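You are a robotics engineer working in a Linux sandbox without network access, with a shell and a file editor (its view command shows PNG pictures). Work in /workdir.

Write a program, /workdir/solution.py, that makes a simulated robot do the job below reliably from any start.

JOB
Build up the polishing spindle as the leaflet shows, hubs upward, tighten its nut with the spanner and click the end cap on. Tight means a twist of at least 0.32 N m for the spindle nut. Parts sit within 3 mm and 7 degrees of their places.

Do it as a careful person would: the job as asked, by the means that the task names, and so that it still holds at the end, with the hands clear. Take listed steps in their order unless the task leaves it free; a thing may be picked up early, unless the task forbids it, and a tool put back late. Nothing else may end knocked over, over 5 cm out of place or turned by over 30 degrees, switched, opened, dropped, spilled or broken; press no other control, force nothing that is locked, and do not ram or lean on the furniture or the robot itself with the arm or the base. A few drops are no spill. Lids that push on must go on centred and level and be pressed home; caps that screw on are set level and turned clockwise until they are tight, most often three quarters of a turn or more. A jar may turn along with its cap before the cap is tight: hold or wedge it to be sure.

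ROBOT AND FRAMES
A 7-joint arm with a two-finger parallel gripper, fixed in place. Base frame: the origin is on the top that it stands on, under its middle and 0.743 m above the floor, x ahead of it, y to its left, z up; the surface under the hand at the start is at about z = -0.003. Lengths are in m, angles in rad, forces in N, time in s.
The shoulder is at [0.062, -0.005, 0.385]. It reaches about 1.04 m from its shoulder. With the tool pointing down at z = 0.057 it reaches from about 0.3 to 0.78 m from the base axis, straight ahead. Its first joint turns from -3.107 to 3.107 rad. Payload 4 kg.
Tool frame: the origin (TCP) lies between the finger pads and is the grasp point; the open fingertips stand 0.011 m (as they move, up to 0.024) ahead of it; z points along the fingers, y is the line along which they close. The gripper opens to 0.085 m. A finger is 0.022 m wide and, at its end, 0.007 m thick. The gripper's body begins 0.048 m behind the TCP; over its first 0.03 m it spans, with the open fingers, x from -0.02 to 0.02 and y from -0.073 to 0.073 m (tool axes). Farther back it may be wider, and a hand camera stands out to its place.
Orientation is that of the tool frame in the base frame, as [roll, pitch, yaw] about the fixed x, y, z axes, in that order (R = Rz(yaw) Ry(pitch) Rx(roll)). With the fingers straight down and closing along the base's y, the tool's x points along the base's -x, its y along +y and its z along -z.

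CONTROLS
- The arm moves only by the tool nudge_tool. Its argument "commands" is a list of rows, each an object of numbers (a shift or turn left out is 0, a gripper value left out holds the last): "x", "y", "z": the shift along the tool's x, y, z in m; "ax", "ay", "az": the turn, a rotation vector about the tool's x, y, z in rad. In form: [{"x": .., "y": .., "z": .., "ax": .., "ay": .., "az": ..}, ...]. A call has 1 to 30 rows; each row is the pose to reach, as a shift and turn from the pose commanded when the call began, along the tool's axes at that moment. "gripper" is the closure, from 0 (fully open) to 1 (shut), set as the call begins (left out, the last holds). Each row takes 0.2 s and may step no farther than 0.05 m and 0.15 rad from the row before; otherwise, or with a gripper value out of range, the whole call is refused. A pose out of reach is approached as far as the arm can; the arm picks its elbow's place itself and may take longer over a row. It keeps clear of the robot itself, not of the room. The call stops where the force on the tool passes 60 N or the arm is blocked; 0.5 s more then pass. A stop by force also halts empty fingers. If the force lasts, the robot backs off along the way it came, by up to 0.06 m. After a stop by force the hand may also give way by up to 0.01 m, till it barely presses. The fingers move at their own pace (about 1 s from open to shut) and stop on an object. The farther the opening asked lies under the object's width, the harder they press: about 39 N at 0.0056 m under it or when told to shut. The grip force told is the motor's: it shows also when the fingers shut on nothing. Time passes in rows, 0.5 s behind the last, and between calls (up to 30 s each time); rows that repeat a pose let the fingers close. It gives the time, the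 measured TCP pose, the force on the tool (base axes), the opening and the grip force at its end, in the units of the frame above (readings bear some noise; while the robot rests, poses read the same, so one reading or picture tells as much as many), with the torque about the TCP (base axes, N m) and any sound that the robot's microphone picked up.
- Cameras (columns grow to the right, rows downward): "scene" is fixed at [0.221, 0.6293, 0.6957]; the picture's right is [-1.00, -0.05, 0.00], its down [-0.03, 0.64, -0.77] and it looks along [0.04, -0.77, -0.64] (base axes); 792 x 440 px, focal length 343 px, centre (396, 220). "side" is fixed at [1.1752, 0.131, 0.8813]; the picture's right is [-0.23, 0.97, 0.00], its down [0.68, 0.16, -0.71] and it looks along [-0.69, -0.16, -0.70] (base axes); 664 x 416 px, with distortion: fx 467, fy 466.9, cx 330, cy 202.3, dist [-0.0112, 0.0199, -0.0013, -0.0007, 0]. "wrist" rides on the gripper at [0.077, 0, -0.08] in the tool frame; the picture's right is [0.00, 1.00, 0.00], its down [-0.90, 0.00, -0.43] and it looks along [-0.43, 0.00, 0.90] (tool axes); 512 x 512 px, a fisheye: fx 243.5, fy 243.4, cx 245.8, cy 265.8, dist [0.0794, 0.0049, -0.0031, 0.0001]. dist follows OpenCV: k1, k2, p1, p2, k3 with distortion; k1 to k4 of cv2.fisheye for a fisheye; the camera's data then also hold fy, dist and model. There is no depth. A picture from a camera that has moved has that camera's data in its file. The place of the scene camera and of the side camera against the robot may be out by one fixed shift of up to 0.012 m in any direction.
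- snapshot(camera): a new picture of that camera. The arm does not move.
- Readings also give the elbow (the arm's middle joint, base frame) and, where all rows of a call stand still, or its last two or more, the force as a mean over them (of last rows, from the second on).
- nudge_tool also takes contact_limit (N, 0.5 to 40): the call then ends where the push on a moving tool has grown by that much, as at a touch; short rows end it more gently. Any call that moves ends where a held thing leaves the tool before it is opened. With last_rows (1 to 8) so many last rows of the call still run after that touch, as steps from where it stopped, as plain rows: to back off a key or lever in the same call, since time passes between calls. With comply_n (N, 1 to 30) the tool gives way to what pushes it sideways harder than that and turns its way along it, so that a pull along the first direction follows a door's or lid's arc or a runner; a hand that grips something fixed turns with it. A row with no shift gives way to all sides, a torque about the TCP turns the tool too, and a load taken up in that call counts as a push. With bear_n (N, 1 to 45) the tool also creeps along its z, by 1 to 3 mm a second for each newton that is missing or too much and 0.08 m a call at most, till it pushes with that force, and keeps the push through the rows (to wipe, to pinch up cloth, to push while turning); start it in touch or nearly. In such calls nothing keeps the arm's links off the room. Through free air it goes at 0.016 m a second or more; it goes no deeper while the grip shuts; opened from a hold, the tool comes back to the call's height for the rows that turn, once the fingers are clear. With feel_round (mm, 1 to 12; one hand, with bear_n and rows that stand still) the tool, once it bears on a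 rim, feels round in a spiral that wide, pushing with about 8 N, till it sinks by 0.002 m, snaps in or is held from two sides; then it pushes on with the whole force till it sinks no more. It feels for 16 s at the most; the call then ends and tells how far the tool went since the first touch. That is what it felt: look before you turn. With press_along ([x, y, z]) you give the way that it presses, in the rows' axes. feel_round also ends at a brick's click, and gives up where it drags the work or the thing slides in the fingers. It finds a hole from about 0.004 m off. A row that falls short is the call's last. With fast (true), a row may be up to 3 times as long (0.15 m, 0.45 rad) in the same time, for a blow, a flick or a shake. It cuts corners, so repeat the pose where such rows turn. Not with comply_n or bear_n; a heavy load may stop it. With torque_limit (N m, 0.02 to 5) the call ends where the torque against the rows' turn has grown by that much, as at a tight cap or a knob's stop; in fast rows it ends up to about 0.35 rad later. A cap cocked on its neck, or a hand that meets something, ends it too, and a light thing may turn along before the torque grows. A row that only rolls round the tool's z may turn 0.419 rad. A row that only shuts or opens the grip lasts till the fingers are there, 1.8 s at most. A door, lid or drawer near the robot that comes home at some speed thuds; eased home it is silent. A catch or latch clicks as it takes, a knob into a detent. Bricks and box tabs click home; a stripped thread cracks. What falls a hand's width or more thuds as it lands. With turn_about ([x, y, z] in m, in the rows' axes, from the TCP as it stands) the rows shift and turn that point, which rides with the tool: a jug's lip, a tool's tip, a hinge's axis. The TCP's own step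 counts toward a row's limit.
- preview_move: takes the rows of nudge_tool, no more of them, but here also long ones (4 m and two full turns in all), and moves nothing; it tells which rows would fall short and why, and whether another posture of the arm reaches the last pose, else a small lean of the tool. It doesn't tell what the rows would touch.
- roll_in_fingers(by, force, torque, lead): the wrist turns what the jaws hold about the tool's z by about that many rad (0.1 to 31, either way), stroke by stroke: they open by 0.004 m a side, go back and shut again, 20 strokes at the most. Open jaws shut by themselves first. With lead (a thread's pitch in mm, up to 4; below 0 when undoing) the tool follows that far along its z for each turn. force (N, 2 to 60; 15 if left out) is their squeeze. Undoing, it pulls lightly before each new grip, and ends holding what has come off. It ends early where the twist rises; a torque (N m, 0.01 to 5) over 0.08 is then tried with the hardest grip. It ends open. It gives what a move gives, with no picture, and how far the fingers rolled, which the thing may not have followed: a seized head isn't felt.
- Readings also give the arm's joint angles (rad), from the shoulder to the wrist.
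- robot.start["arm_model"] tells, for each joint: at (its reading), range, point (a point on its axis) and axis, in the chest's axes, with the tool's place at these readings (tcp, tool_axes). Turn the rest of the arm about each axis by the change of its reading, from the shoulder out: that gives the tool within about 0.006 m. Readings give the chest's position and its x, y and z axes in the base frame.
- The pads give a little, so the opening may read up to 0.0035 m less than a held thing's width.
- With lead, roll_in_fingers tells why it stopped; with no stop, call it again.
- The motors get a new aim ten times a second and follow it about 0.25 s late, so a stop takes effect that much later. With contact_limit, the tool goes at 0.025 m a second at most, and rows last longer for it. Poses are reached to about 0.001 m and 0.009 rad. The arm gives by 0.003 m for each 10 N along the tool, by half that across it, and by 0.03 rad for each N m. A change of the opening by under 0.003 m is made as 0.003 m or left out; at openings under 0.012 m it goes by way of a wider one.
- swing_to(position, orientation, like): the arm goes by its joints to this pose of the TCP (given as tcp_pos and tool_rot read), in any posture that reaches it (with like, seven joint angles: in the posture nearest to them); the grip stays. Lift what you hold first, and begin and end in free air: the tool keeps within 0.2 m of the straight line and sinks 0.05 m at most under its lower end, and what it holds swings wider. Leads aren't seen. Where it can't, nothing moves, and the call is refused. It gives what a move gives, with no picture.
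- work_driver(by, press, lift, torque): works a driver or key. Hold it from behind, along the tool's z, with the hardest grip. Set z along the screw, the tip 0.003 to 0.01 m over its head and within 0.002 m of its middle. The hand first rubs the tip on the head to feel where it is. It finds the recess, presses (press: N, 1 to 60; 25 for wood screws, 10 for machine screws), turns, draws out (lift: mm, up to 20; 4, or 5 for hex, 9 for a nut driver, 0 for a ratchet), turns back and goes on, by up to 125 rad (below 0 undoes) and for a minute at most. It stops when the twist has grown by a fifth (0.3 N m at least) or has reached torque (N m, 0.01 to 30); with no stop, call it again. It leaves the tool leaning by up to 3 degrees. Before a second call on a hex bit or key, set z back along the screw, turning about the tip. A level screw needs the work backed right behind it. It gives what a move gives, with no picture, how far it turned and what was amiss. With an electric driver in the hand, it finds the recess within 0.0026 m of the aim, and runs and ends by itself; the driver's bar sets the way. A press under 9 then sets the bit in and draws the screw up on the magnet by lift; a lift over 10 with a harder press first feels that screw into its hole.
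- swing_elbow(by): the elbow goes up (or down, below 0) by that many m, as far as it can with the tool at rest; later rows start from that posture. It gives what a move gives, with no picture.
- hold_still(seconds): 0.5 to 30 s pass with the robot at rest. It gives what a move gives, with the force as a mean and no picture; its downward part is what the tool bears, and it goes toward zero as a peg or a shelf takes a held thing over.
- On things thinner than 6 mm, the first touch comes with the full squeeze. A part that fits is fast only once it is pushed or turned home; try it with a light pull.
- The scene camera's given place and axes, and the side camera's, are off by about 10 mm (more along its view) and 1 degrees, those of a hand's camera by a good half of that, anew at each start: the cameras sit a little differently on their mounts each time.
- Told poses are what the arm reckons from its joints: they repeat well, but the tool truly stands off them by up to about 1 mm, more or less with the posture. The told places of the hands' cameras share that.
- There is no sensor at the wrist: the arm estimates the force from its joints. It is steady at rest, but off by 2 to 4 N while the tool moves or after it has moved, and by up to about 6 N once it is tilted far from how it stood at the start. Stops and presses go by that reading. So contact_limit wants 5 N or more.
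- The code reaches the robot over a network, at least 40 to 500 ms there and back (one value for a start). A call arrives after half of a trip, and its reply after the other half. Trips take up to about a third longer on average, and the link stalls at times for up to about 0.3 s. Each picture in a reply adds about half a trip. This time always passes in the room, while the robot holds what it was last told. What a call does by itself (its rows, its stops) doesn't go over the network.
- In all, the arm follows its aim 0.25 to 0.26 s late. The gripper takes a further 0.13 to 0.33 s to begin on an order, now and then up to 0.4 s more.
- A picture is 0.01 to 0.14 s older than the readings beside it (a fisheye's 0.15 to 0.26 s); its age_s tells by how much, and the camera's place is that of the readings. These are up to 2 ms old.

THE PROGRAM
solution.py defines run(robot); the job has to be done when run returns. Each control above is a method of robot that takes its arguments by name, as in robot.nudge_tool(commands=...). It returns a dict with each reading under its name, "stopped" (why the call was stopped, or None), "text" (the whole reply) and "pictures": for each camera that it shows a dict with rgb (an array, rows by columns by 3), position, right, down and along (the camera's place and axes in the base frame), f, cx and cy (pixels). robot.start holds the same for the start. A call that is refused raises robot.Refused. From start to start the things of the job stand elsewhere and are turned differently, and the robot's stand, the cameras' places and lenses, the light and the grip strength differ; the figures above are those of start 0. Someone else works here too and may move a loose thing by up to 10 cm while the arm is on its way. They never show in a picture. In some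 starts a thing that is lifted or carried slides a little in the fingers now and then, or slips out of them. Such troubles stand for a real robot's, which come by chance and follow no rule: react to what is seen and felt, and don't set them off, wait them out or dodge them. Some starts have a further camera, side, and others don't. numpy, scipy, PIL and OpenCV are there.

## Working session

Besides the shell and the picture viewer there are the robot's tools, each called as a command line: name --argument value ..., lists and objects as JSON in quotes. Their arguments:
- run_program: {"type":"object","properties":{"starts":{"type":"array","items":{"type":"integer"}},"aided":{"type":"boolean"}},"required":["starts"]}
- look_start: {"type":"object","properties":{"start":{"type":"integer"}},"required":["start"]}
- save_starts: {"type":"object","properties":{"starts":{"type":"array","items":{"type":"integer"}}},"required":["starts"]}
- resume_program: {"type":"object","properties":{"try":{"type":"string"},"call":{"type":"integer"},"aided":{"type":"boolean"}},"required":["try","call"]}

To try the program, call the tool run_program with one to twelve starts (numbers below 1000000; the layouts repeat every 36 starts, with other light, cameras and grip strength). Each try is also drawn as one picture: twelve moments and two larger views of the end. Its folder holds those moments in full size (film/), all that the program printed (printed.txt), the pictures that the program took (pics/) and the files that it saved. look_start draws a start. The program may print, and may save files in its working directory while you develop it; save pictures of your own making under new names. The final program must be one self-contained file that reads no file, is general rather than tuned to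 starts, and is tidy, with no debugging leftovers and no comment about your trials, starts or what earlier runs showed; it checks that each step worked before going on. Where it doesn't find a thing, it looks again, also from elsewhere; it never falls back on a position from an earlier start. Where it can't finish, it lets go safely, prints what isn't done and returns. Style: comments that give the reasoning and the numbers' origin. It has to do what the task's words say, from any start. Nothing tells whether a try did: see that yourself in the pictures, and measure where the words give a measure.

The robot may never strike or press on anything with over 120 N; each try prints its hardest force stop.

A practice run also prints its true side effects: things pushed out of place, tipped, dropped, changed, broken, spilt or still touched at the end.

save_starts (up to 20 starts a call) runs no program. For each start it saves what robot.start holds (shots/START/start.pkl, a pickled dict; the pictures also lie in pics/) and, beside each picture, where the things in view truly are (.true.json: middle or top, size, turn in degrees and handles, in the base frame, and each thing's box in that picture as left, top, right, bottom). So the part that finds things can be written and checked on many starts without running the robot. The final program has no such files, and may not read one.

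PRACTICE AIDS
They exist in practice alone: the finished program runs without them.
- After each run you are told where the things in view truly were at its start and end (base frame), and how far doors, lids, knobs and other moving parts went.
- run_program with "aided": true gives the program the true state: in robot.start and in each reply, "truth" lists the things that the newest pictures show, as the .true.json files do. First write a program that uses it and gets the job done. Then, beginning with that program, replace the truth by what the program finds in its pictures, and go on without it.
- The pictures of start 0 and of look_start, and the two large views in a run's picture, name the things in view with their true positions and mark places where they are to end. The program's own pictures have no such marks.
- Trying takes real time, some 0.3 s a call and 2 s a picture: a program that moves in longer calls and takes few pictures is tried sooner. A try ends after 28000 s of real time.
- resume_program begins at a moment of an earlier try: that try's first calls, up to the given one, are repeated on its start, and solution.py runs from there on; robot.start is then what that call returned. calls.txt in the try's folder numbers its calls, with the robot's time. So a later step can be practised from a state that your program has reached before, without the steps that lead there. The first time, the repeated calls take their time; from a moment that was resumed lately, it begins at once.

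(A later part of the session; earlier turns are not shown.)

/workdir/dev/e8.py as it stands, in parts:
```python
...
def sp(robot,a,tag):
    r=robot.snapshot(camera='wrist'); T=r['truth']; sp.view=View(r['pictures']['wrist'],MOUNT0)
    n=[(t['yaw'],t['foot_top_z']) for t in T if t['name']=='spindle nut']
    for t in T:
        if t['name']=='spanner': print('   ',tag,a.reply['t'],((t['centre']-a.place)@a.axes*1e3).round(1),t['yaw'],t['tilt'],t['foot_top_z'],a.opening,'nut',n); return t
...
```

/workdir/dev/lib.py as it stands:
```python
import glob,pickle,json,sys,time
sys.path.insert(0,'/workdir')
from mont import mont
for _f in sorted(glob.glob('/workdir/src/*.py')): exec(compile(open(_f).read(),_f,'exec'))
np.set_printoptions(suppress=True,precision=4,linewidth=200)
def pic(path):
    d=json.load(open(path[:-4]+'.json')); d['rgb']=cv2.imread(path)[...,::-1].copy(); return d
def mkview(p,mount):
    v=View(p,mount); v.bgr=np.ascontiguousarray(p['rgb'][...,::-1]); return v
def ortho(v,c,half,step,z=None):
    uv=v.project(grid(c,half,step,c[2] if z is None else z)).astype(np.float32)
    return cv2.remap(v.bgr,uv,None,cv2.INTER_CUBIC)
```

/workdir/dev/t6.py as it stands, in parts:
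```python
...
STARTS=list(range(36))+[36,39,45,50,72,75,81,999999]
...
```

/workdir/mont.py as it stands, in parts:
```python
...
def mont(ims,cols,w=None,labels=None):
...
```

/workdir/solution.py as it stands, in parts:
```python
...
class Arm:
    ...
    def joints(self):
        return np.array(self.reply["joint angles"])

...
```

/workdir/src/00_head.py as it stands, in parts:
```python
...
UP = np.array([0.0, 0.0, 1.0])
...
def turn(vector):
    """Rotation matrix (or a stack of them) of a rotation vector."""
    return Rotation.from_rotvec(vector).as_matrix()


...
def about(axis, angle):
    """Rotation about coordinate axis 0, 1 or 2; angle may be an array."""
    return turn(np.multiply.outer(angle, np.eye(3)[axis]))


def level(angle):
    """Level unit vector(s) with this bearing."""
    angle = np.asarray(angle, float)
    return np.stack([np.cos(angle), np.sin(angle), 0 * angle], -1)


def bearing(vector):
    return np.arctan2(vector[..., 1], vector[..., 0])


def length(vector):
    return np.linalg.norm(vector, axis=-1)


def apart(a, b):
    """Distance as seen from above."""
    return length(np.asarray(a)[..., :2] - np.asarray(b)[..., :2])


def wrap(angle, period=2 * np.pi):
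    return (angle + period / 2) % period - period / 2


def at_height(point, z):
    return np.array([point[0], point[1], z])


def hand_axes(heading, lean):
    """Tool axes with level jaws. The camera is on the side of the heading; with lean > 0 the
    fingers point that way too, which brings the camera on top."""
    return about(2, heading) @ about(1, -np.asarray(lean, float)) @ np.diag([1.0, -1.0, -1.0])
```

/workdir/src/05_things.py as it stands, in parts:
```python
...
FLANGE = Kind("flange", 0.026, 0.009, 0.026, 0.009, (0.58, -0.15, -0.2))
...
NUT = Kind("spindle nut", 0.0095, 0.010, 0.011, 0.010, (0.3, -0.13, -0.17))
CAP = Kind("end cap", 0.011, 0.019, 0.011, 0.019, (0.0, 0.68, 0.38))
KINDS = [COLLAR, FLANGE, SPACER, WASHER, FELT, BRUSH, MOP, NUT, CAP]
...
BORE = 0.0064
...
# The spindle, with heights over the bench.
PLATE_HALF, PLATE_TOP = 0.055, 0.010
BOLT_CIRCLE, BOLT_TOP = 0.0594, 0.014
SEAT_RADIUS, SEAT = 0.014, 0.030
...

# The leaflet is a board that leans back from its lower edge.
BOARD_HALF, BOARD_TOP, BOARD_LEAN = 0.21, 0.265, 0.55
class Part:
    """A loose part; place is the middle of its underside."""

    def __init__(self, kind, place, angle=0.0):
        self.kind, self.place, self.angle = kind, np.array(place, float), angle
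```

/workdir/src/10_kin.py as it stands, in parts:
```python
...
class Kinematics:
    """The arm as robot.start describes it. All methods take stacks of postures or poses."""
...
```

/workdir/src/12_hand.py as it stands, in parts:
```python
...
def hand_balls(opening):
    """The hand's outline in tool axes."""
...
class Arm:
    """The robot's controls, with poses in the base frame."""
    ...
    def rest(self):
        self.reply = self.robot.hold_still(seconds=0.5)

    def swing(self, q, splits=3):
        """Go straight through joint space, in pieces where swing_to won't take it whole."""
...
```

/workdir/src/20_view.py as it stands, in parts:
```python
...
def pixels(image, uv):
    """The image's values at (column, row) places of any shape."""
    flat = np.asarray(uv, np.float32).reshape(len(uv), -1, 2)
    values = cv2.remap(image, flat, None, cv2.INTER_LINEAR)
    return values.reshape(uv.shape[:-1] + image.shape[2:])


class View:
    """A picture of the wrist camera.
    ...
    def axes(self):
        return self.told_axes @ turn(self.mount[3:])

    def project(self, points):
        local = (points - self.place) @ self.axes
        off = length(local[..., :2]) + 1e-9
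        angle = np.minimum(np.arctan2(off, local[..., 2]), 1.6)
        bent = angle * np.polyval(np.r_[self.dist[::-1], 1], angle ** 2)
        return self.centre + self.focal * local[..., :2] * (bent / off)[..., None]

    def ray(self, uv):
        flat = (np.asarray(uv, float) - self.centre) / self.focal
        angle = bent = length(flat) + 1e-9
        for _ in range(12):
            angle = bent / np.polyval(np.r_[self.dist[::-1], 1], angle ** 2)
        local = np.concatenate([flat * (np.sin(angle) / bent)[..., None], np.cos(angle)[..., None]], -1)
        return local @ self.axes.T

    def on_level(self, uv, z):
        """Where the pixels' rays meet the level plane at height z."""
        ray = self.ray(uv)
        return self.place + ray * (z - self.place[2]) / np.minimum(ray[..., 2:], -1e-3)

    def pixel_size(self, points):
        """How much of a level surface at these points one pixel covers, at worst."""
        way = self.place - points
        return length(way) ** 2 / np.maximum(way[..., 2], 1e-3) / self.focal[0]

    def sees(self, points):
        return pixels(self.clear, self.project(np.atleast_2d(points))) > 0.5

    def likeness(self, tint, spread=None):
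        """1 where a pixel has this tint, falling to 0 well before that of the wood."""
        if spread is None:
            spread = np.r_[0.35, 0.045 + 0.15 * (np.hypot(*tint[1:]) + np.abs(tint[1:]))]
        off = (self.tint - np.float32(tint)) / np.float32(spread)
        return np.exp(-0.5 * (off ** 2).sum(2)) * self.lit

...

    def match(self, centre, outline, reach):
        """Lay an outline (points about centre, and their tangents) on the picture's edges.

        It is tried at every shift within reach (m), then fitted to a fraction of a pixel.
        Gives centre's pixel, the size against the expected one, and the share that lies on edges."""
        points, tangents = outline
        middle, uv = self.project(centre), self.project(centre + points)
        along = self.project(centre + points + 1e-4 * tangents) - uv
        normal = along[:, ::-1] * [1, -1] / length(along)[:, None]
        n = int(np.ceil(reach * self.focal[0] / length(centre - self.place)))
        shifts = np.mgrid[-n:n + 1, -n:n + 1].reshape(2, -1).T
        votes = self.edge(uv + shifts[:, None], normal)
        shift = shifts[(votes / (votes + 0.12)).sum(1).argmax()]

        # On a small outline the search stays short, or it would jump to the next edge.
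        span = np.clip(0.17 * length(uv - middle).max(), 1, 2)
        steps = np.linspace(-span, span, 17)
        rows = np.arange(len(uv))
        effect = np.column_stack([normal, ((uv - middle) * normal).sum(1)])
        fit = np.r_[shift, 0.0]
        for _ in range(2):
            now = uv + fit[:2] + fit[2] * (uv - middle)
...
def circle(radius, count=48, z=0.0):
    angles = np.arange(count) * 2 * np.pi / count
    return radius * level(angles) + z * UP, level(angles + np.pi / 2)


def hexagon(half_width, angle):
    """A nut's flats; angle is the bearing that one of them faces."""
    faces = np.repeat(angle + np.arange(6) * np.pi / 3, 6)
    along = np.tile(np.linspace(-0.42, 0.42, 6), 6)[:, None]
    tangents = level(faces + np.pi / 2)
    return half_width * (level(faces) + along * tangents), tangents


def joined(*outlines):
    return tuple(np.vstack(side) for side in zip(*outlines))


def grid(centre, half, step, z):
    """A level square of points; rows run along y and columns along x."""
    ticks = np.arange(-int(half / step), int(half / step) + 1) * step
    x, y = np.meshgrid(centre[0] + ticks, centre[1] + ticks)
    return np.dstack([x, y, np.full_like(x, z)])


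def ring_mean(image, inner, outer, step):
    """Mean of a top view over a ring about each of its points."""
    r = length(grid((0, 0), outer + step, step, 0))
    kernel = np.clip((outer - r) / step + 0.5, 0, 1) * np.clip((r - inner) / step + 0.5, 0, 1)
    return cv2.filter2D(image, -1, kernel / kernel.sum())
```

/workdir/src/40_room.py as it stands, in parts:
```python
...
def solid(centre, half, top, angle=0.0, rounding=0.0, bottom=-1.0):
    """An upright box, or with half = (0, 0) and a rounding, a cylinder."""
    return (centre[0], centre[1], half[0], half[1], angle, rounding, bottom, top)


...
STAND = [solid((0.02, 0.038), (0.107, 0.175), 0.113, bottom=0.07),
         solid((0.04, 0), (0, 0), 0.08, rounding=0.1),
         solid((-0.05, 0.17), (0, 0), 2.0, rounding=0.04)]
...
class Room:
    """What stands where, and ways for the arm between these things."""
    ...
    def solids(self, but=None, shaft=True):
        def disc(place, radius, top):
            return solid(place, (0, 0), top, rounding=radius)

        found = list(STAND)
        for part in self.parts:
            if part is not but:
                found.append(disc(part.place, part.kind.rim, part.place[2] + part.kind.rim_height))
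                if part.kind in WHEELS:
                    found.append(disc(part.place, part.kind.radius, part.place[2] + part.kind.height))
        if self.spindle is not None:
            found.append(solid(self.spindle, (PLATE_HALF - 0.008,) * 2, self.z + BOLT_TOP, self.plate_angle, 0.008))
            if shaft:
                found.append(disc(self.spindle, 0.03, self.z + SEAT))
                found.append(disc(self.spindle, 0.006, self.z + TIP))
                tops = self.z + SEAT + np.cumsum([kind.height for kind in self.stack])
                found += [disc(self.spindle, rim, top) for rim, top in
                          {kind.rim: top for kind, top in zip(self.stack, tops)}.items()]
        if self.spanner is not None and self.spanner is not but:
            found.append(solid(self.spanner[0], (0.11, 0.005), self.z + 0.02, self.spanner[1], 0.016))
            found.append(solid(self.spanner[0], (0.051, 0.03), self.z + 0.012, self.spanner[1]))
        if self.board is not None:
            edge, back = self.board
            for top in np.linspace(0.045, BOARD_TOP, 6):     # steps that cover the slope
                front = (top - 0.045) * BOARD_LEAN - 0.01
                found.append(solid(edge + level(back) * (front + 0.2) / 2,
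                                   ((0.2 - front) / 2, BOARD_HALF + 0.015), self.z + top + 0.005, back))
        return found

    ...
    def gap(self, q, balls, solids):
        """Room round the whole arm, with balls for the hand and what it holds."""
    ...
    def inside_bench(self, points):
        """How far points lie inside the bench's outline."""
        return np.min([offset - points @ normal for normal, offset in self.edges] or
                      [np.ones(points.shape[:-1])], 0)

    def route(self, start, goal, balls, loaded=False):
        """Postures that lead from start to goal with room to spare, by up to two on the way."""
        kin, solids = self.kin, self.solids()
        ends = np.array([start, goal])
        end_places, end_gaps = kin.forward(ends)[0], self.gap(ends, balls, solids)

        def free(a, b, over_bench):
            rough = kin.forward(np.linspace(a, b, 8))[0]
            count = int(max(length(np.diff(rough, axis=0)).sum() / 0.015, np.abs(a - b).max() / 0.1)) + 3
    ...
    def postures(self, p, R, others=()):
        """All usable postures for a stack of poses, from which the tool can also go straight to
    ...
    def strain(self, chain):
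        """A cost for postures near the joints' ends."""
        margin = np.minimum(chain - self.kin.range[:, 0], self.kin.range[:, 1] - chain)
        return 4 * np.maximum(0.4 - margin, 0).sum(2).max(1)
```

View /workdir/tmp/a.png

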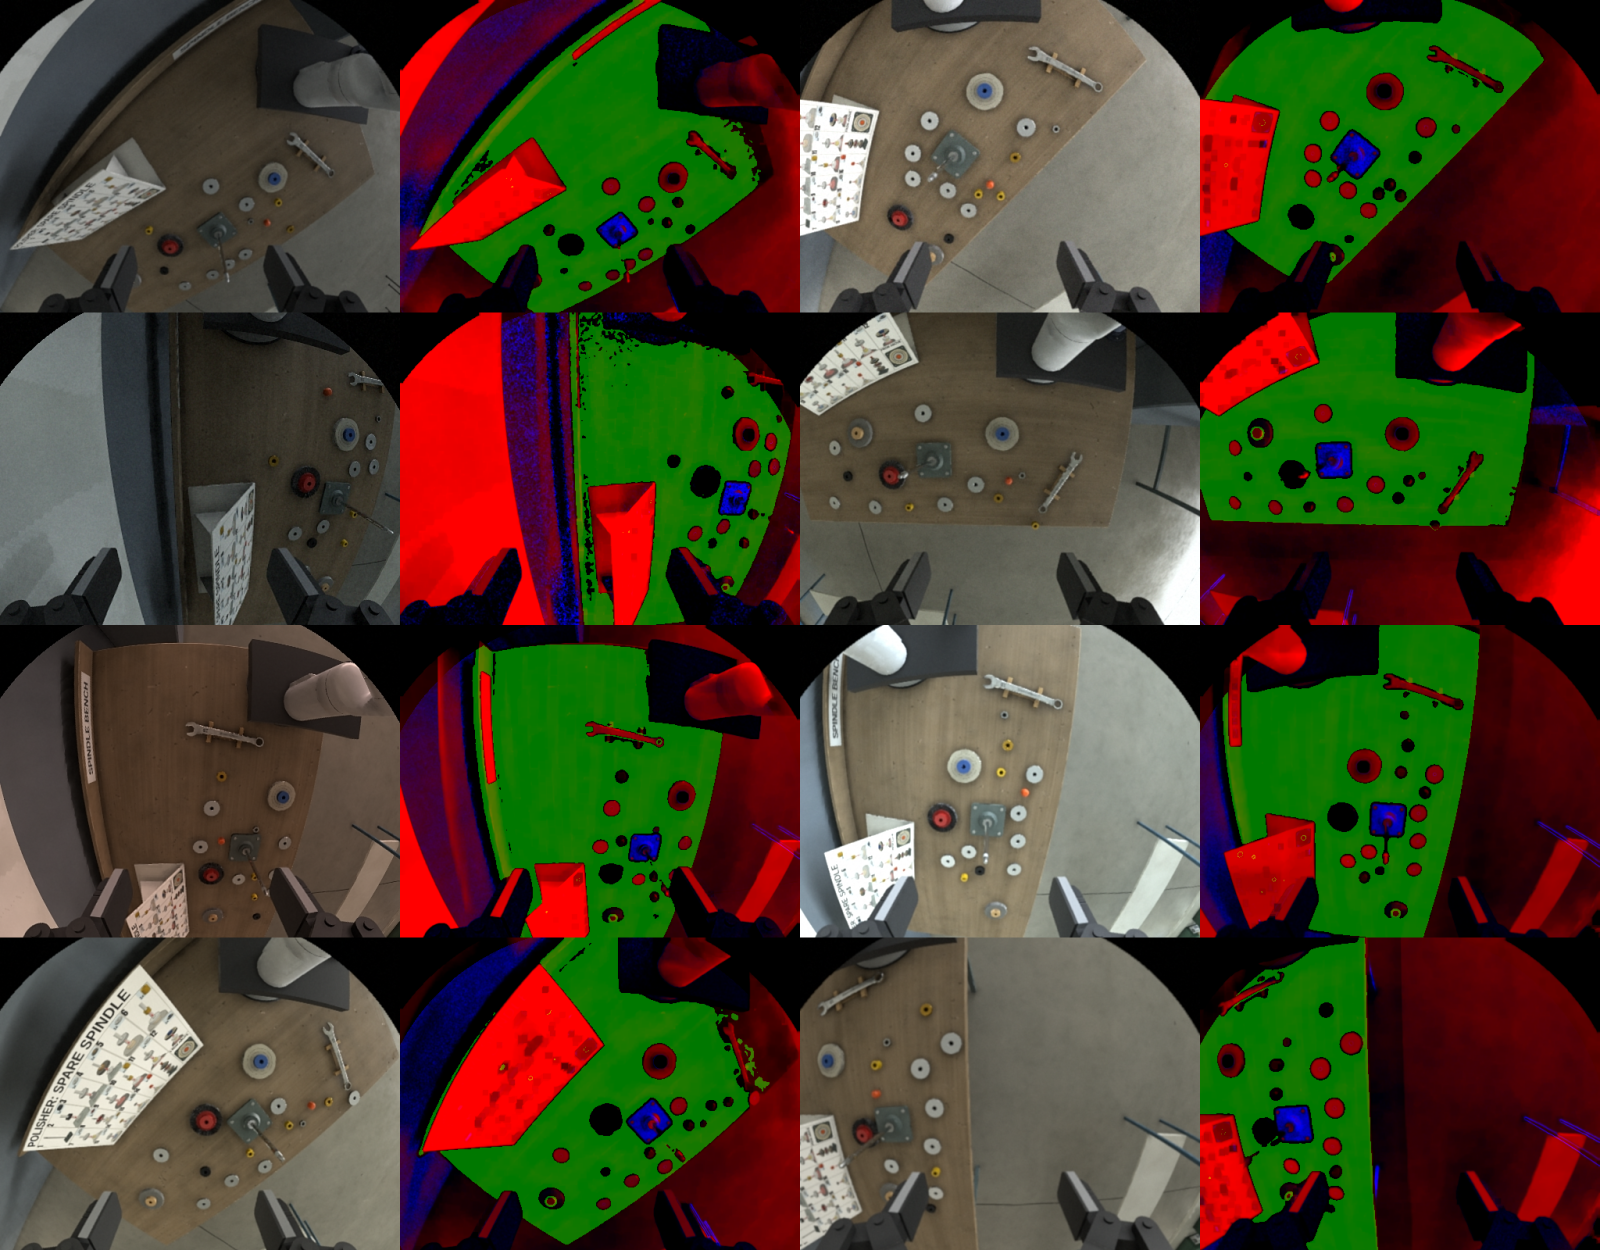

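```bash
cd /workdir && cat > src/25_find.py <<'EOF'
# ---------------------------------------------------------------- finding things in pictures

def outline_of(kind, angle, toward):
    """A part's edges about the middle of its top, for a camera that lies in direction toward."""
    if kind is NUT:
        return joined(hexagon(kind.radius, angle), circle(0.006, 18))
    if kind is CAP:
        # Its dome has no edge: what shows is the near half of its foot and the far shoulder.
        points, tangents = circle(0.0107)
        return points - np.outer(np.where(points @ toward > 0, kind.height, 0.0045), UP), tangents
    return joined(circle(kind.radius), circle(BORE, 24))


def match_part(view, kind, top, reach):
    """The best match of a part whose top is expected at top, and the part's angle."""
    def attempt(angle):
        return view.match(top, outline_of(kind, angle, view.place - top), reach), angle

    if kind is not NUT:
        return attempt(0.0)
    return max(map(attempt, np.radians(np.arange(0, 60, 10))), key=lambda found: found[0].share)


def nut_angle(view, top):
    """Bearing of a flat of the nut whose top is at top."""
    angles = np.radians(np.arange(60))
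    votes = [view.votes(top, hexagon(NUT.radius, angle)) for angle in angles]
    return np.angle(np.sum((votes - np.min(votes)) ** 2 * np.exp(6j * angles))) / 6


def peaks(score, least, spacing, most):
    """Rows and columns of the highest local maxima."""
    top = (score >= cv2.dilate(score, np.ones((spacing | 1, spacing | 1)))) & (score > least)
    return np.argwhere(top)[np.argsort(-score[top])[:most]]


def find_parts(view, z):
    """Loose parts on a bench at height z: the right colour, wood round it, the right outline."""
    height = view.place[2] - z
    step = max(height / 200, 0.001)
    uv = view.project(grid(view.place, 1.2 * height + 0.04, step, z + 0.014))
    wood, clear = pixels(view.wood, uv), pixels(view.clear, uv)
    found = []
    for kind in KINDS:
        like = pixels(view.likeness(kind.tint), uv)
        score = (ring_mean(like, -step if kind is CAP else BORE + 0.0005, kind.radius, step)
                 - ring_mean(like, kind.radius + 0.005, kind.radius + 0.010, step))
        if kind is NUT:
            score -= 0.4 * ring_mean(like, -step, 0.003, step)
        score *= np.minimum(ring_mean(wood, kind.rim + 0.005, kind.rim + 0.012, step) / 0.5, 1) * (clear > 0.5)
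        for row, column in peaks(score, 0.25, int(2 * kind.rim / step), 8):
            top = view.on_level(uv[row, column], z + kind.height)
            match, angle = match_part(view, kind, top, 0.008)
            fit = match.share * np.exp(-0.5 * ((match.size - 1) / 0.12) ** 2)
            if fit > 0.36:
                place = at_height(view.on_level(match.pixel, top[2]), z)
                found.append(Part(kind, place, angle, fit * score[row, column] ** 0.5, view.pixel_size(top)))
    return best_of_each_place(found)


def best_of_each_place(parts):
    kept = []
    for part in sorted(parts, key=lambda part: -part.score):
        if all(apart(part.place, other.place) > max(part.kind.rim, other.kind.rim) for other in kept):
            kept.append(part)
    return kept


def plan_view(views, image_of, cells):
    """What the views show at the cells, the sharper ones counting for more; 0 where none sees."""
    total, weights = 0, 0.012 ** -2
    for view in views:
        uv = view.project(cells)
        weight = pixels(view.clear, uv) / view.pixel_size(cells) ** 2
        total, weights = total + weight * pixels(image_of(view), uv), weights + weight
    return np.float32(total / weights)


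def box_mean(image, along, across, angle, step):
    """Mean of a top view over a turned rectangle, given by its spans, about each point."""
    cells = grid((0, 0), np.hypot(np.abs(along).max(), np.abs(across).max()) + step, step, 0) @ about(2, angle)
    kernel = 1.0
    for axis, (low, high) in enumerate((along, across)):
        kernel = kernel * np.clip(np.minimum(cells[..., axis] - low, high - cells[..., axis]) / step + 0.5, 0, 1)
    return cv2.filter2D(image, -1, kernel / kernel.sum())


def find_bench(views, z):
    """The four sides (outward normal, offset) of the rectangle round the wood and the stand."""
    cells = grid((0.3, 0), 1.3, 0.01, z)
    labels, count = ndimage.label(ndimage.binary_opening(plan_view(views, lambda v: v.wood, cells) > 0.45, iterations=2))
    if not count:
        return []
    wood = cells[labels == np.bincount(labels.ravel())[1:].argmax() + 1]
    points = np.vstack([wood, circle(0.1)[0] + [0.04, 0, 0]])
    angle = np.radians(cv2.minAreaRect(np.float32(points[:, :2]))[2])
    return [(normal, (points @ normal).max()) for normal in level(angle + np.arange(4) * np.pi / 2)]


def find_board(views, spots):
    """The leaflet: white all over, with no white round it. spots are places for its lower edge."""
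    def on_board(across, up):
        return np.column_stack([up * BOARD_TOP * BOARD_LEAN, across * BOARD_HALF, up * BOARD_TOP])

    ticks = np.linspace(-0.92, 0.92, 5)
    inside = on_board(np.tile(ticks, 3), np.repeat([0.06, 0.5, 0.94], 5))
    outside = np.vstack([on_board(np.repeat([-1.1, 1.1], 3), np.tile([0.1, 0.5, 0.9], 2)),
                         on_board(ticks, np.full(5, 1.08)), on_board(ticks, np.zeros(5)) - [0.02, 0, 0]])
    points, signs = np.vstack([inside, outside]), np.repeat([1.0, -0.7], [len(inside), len(outside)])
    # Closing wipes the print out. Paper is about 2.5 times as bright as the wood.
    papers = [(np.clip(cv2.morphologyEx(view.tint[..., 0], cv2.MORPH_CLOSE, np.ones((7, 7))) * 3 - 1.1, 0, 1) - 0.3)
              * view.clear for view in views]

    def best(edges, backs):
        scores = [sum(pixels(paper, view.project(edges[:, None] + points @ about(2, back).T)) @ signs
                      for view, paper in zip(views, papers)) for back in backs]
        row, column = np.unravel_index(np.argmax(scores), (len(backs), len(edges)))
        return edges[column], backs[row], np.max(scores)

    edge, back, score = best(spots, np.radians(np.arange(0, 360, 12)))
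    for step in (0.012, 0.004):
        edge, back, score = best(grid(edge, 4.1 * step, step, edge[2]).reshape(-1, 3), back + 4 * step * np.arange(-4, 5))
    return (edge, back) if score > 7 else None


def find_plate(views, cells, step):
    """Middle and angle of the spindle's green plate."""
    green = plan_view(views, lambda v: v.likeness(PLATE_TINT, (0.3, 0.06, 0.08)), cells + PLATE_TOP * UP)
    wood = plan_view(views, lambda v: v.wood, cells)
    score = ring_mean(green, 0.03, 0.052, step) * ring_mean(wood, 0.08, 0.1, step)
    if score.max() < 0.15:
        return None
    middle = cells[np.unravel_index(score.argmax(), score.shape)]
    offsets = cells - middle
    corners = green * (np.abs(length(offsets) - 0.066) < 0.01)
    return middle, np.angle(-np.sum(corners * np.exp(4j * bearing(offsets)))) / 4


def find_spanner(views, cells, step):
    """The spanner as a grey bar with wood on both sides, and wood in and round its ring."""
    cells = cells + SPANNER_HEIGHT * UP
    steel = plan_view(views, lambda v: v.likeness(FLANGE.tint, (1.2, 0.09, 0.11)) * (1 - v.wood), cells)
    wood = plan_view(views, lambda v: v.wood, cells)
    ring = (ring_mean(steel, 0.009, 0.014, step) - ring_mean(steel, -step, 0.006, step)
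            - ring_mean(steel, 0.017, 0.022, step))
    ring = cv2.dilate(np.clip(ring, 0, 0.4), np.ones((3, 3)))
    best = (0.12, None)
    for angle in np.radians(np.arange(0, 180, 4)):
        sides = np.minimum(*(box_mean(wood, (-0.08, 0.08), span, angle, step) for span in ((0.018, 0.03), (-0.03, -0.018))))
        bar = np.minimum(*(box_mean(steel, span, (-0.007, 0.007), angle, step) for span in ((-0.08, 0), (0, 0.08))))
        for way in (angle, angle + np.pi):
            score = bar * sides * (0.4 + 1.5 * ndimage.shift(ring, -RING * level(way)[1::-1] / step, order=0))
            if score.max() > best[0]:
                best = (score.max(), (cells[np.unravel_index(score.argmax(), score.shape)], way))
    return best[1]


def fit_spanner(view, middle, axes, reach, turns):
    """Match the ring, then swing the handle's edges about it by each of turns.

    axes has x toward the ring and z up. Gives the ring's match, its expected top, and the turn."""
    def turned(outline, R):
        return outline[0] @ R.T, outline[1] @ R.T

    top = middle + axes @ [RING, 0, RING_TOP]
    match = view.match(top, turned(joined(*map(circle, RING_RADII)), axes), reach)
    seen = view.place + view.ray(match.pixel) * length(top - view.place)
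    x = np.tile(np.linspace(-0.03, 0.075, 22), 2)
    edges = np.column_stack([x - RING, np.interp(x, *HANDLE) * np.repeat([1, -1], 22), 0 * x - RING_TOP])
    handle = edges, np.tile([1.0, 0, 0], (len(x), 1))
    votes = [view.votes(seen, turned(handle, axes @ about(2, angle))) for angle in turns]
    return match, top, turns[ndimage.gaussian_filter1d(votes, 1.5).argmax()]


EOF
python - <<'EOF'
s=open('src/20_view.py').read()
s=s.replace('''    def match(self, centre, outline, reach):
        """Lay an outline (points about centre, and their tangents) on the picture's edges.
''','''    def trace(self, centre, outline):
        """Pixels and normals of an outline: points about centre, and their tangents."""
        points, tangents = outline
        uv = self.project(centre + points)
        along = self.project(centre + points + 1e-4 * tangents) - uv
        return uv, along[:, ::-1] * [1, -1] / length(along)[:, None]

    def votes(self, centre, outline, shifts=np.zeros((1, 2))):
        """How well an outline, shifted by so many pixels, lies on edges."""
        uv, normal = self.trace(centre, outline)
        edge = self.edge(uv + shifts[:, None], normal)
        return (edge / (edge + 0.12)).mean(1).squeeze()

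    def match(self, centre, outline, reach):
        """Lay an outline on the picture's edges.
''').replace('''        points, tangents = outline
        middle, uv = self.project(centre), self.project(centre + points)
        along = self.project(centre + points + 1e-4 * tangents) - uv
        normal = along[:, ::-1] * [1, -1] / length(along)[:, None]
''','''        middle, (uv, normal) = self.project(centre), self.trace(centre, outline)
''').replace('''        votes = self.edge(uv + shifts[:, None], normal)
        shift = shifts[(votes / (votes + 0.12)).sum(1).argmax()]
''','''        shift = shifts[self.votes(centre, outline, shifts).argmax()]
''')
open('src/20_view.py','w').write(s)
s=open('src/05_things.py').read()
s=s.replace('''PLATE_HALF, PLATE_TOP = 0.055, 0.010
''','''PLATE_HALF, PLATE_TOP, PLATE_TINT = 0.055, 0.010, (-0.05, -0.25, -0.19)
''').replace('''# The leaflet is''','''# The spanner, about the middle of its handle, with x toward the ring and z up.
SPANNER_HEIGHT = 0.0145            # of that middle over the bench, when it lies on its rest
RING, RING_TOP, RING_RADII = 0.1025, 0.0055, (0.0133, 0.0106)
HANDLE = ([-0.055, 0, 0.06, 0.075], [0.0104, 0.009, 0.008, 0.0084])     # x, and half the width

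# The leaflet is''').replace('''    """A loose part; place is the middle of its underside."""

    def __init__(self, kind, place, angle=0.0):
        self.kind, self.place, self.angle = kind, np.array(place, float), angle
''','''    """A loose part. place is the middle of its underside, score how sure the sighting is,
    and grain the size of a pixel in it."""

    def __init__(self, kind, place, angle=0.0, score=1.0, grain=0.0):
        self.kind, self.place, self.angle = kind, np.array(place, float), angle
        self.score, self.grain = score, grain
''')
open('src/05_things.py','w').write(s)
s=open('src/40_room.py').read()
s=s.replace('''        found = list(STAND)
''','''        found = list(STAND)
        if self.spindle is None or self.board is None:       # the tall things may be anywhere
            found.append(solid((0, 0), (2, 2), self.z + BOARD_TOP))
''').replace('''    def route(self''','''    def bench_cells(self, step):
        """A grid over the bench."""
        corners = np.array([normal * offset + self.edges[n - 1][0] * self.edges[n - 1][1]
                            for n, (normal, offset) in enumerate(self.edges)])
        x, y = np.meshgrid(*(np.arange(low, high, step) for low, high in zip(corners.min(0)[:2], corners.max(0))))
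        return np.dstack([x, y, np.full_like(x, self.z)])

    @property
    def bench_middle(self):
        return at_height(sum(normal * offset for normal, offset in self.edges) / 2, self.z)

    def route(self''')
open('src/40_room.py','w').write(s)
EOF
cat > dev/e11.py <<'EOF'
import pickle,time
CAMERA=np.array([.0775,0,-.0814])
def run(robot):
    a=Arm(robot); room=Room(a.kin); mount=np.zeros(6); log=[(robot.start,robot.start['pictures']['wrist'])]
    views=[View(log[0][1],mount)]
    def look(spot,dist,wish,leans=(0,.3,.6,.9)):
        H,L=[x.ravel() for x in np.meshgrid(wish+np.radians(np.arange(0,360,15)),leans)]
        R=hand_axes(H,L); p=spot-R@(CAMERA+dist*UP)
        i,ch=room.postures(p,R); b=hand_balls(a.opening); g=room.gap(ch[:,0],b,room.solids())
        cost=room.strain(ch)+np.abs(wrap(H[i]-wish))+2*np.abs(L[i])+.3*np.abs(ch[:,0]-a.joints).max(1)+100*(g<.026)
        if not len(i) or cost.min()>99: print('no view'); return
        k=cost.argmin(); print('view',spot.round(2),np.degrees([wrap(H[i[k]]-wish),L[i[k]]]).round(),end=' ')
        for q in room.route(a.joints,ch[k,0],b): a.swing(q)
        a.rest(); r=robot.snapshot(camera='wrist'); log.append((dict(a.reply,truth=r['truth']),r['pictures']['wrist'])); views.append(View(log[-1][1],mount))
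    def fit():
        room.edges=find_bench(views,room.z)
        c=room.bench_cells(.03); room.board=find_board(views,c[room.inside_bench(c)>.05])
        pl=find_plate(views,room.bench_cells(.003),.003)
        if pl: room.spindle,room.plate_angle=pl
        half=[o-n@room.bench_middle for n,o in room.edges]; k=int(half[1]<half[0])
        if (room.board[0]-room.bench_middle+.1*level(room.board[1]))@room.edges[k][0]<0: k+=2
        room.walls=[(room.edges[(k+j)%4][0],room.edges[(k+j)%4][1]+m) for j,m in ((0,-.04),(1,.08),(3,.08))]
        return room.edges[k][0],room.edges[k-1][0],half
    try:
        room.edges=find_bench(views,room.z)
        look(room.bench_middle,.55,bearing(a.axes[:,0]))
        back,along,half=fit()
        for s,sg in ((.6,1),(0,-1),(-.6,1)):
            look(room.bench_middle+s*max(half)*along-.1*back,.41,bearing(sg*back))
        back,along,half=fit(); room.spanner=find_spanner(views,room.bench_cells(.003),.003)
        for j in range(3):
            h=bearing(back)+1+j*2.09
            look(room.spindle+.1*level(h),.2,h+np.pi,(0.25,.5,.75))
    finally:
        pickle.dump(log,open('log.pkl','wb'))
EOF
cd dev; cat > t10.py <<'EOF'
from t6 import *
ims=[];labs=[]
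for s in STARTS:
    st=pickle.load(open(f'../shots/{s}/start.pkl','rb')); room=Room(Kinematics(st)); v=mkview(st['pictures']['wrist'],np.zeros(6)); views=[v]; t0=time.time()
    room.edges=find_bench(views,room.z); c=room.bench_cells(.03); b=find_board(views,c[room.inside_bench(c)>.05]); t1=time.time()
    pl=find_plate(views,room.bench_cells(.003),.003); sp=find_spanner(views,room.bench_cells(.003),.003)
    im=v.bgr.copy()
    def poly(P,col):
        P=np.array(P); Q=np.vstack([np.linspace(P[i-1],P[i],12) for i in range(len(P))]); cv2.polylines(im,[v.project(Q).astype(np.int32)],True,col,2)
    poly([n*o+room.edges[i-1][0]*room.edges[i-1][1] for i,(n,o) in enumerate(room.edges)],(0,255,0))
    if b: poly(b[0]+np.array([[0,-.21,0],[0,.21,0],[.146,.21,.265],[.146,-.21,.265]])@about(2,b[1]).T,(0,0,255))
    if pl: poly(pl[0]+.078*level(pl[1]+np.pi/4+np.arange(4)*np.pi/2),(255,0,255))
    if sp: poly([sp[0]+RING*level(sp[1]),sp[0]-RING*level(sp[1]+.2),sp[0]-RING*level(sp[1]-.2)],(255,255,0))
    ims.append(im[:400]); labs.append(s)
print(t1-t0,time.time()-t1)
cv2.imwrite('../tmp/a.png',mont(ims,8,2000,labs))
EOF
python t10.py
```

```text
0.06388211250305176 1.5500528812408447
```

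View /workdir/tmp/a.png

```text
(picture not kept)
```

```bash
cd /workdir && python - <<'EOF'
s=open('src/25_find.py').read()
s=s.replace('''    points = np.vstack([wood, circle(0.1)[0] + [0.04, 0, 0]])
    angle = np.radians(cv2.minAreaRect(np.float32(points[:, :2]))[2])
''','''    # Turned the right way, the rectangle has the most wood close along its sides.
    out = wood @ level(np.radians(np.arange(360))).T
    angle = np.radians(((out > out.max(0) - 0.025).sum(0) ** 2).reshape(4, 90).sum(0).argmax())
    points = np.vstack([wood, circle(0.1)[0] + [0.04, 0, 0]])
''')
open('src/25_find.py','w').write(s)
s=open('dev/e11.py').read()
s=s.replace('''        back,along,half=fit()
        for s,sg in ((.6,1),(0,-1),(-.6,1)):
            look(room.bench_middle+s*max(half)*along-.1*back,.41,bearing(sg*back))
''','''        room.edges=find_bench(views,room.z)
        look(room.bench_middle,.55,bearing(a.axes[:,0])-np.sign(a.joints[6])*np.pi/2)
        room.edges=find_bench(views,room.z)
        along,off=max(room.edges,key=lambda e:e[1]); half=off-along@room.bench_middle
        for s,sg in ((-.6,-1),(-.2,-1),(.2,1),(.6,1)):
            look(room.bench_middle+s*half*along,.42,bearing(sg*along))
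''')
open('dev/e11.py','w').write(s)
EOF
cat src/*.py dev/e11.py > solution.py
```

```text
(no output)
```

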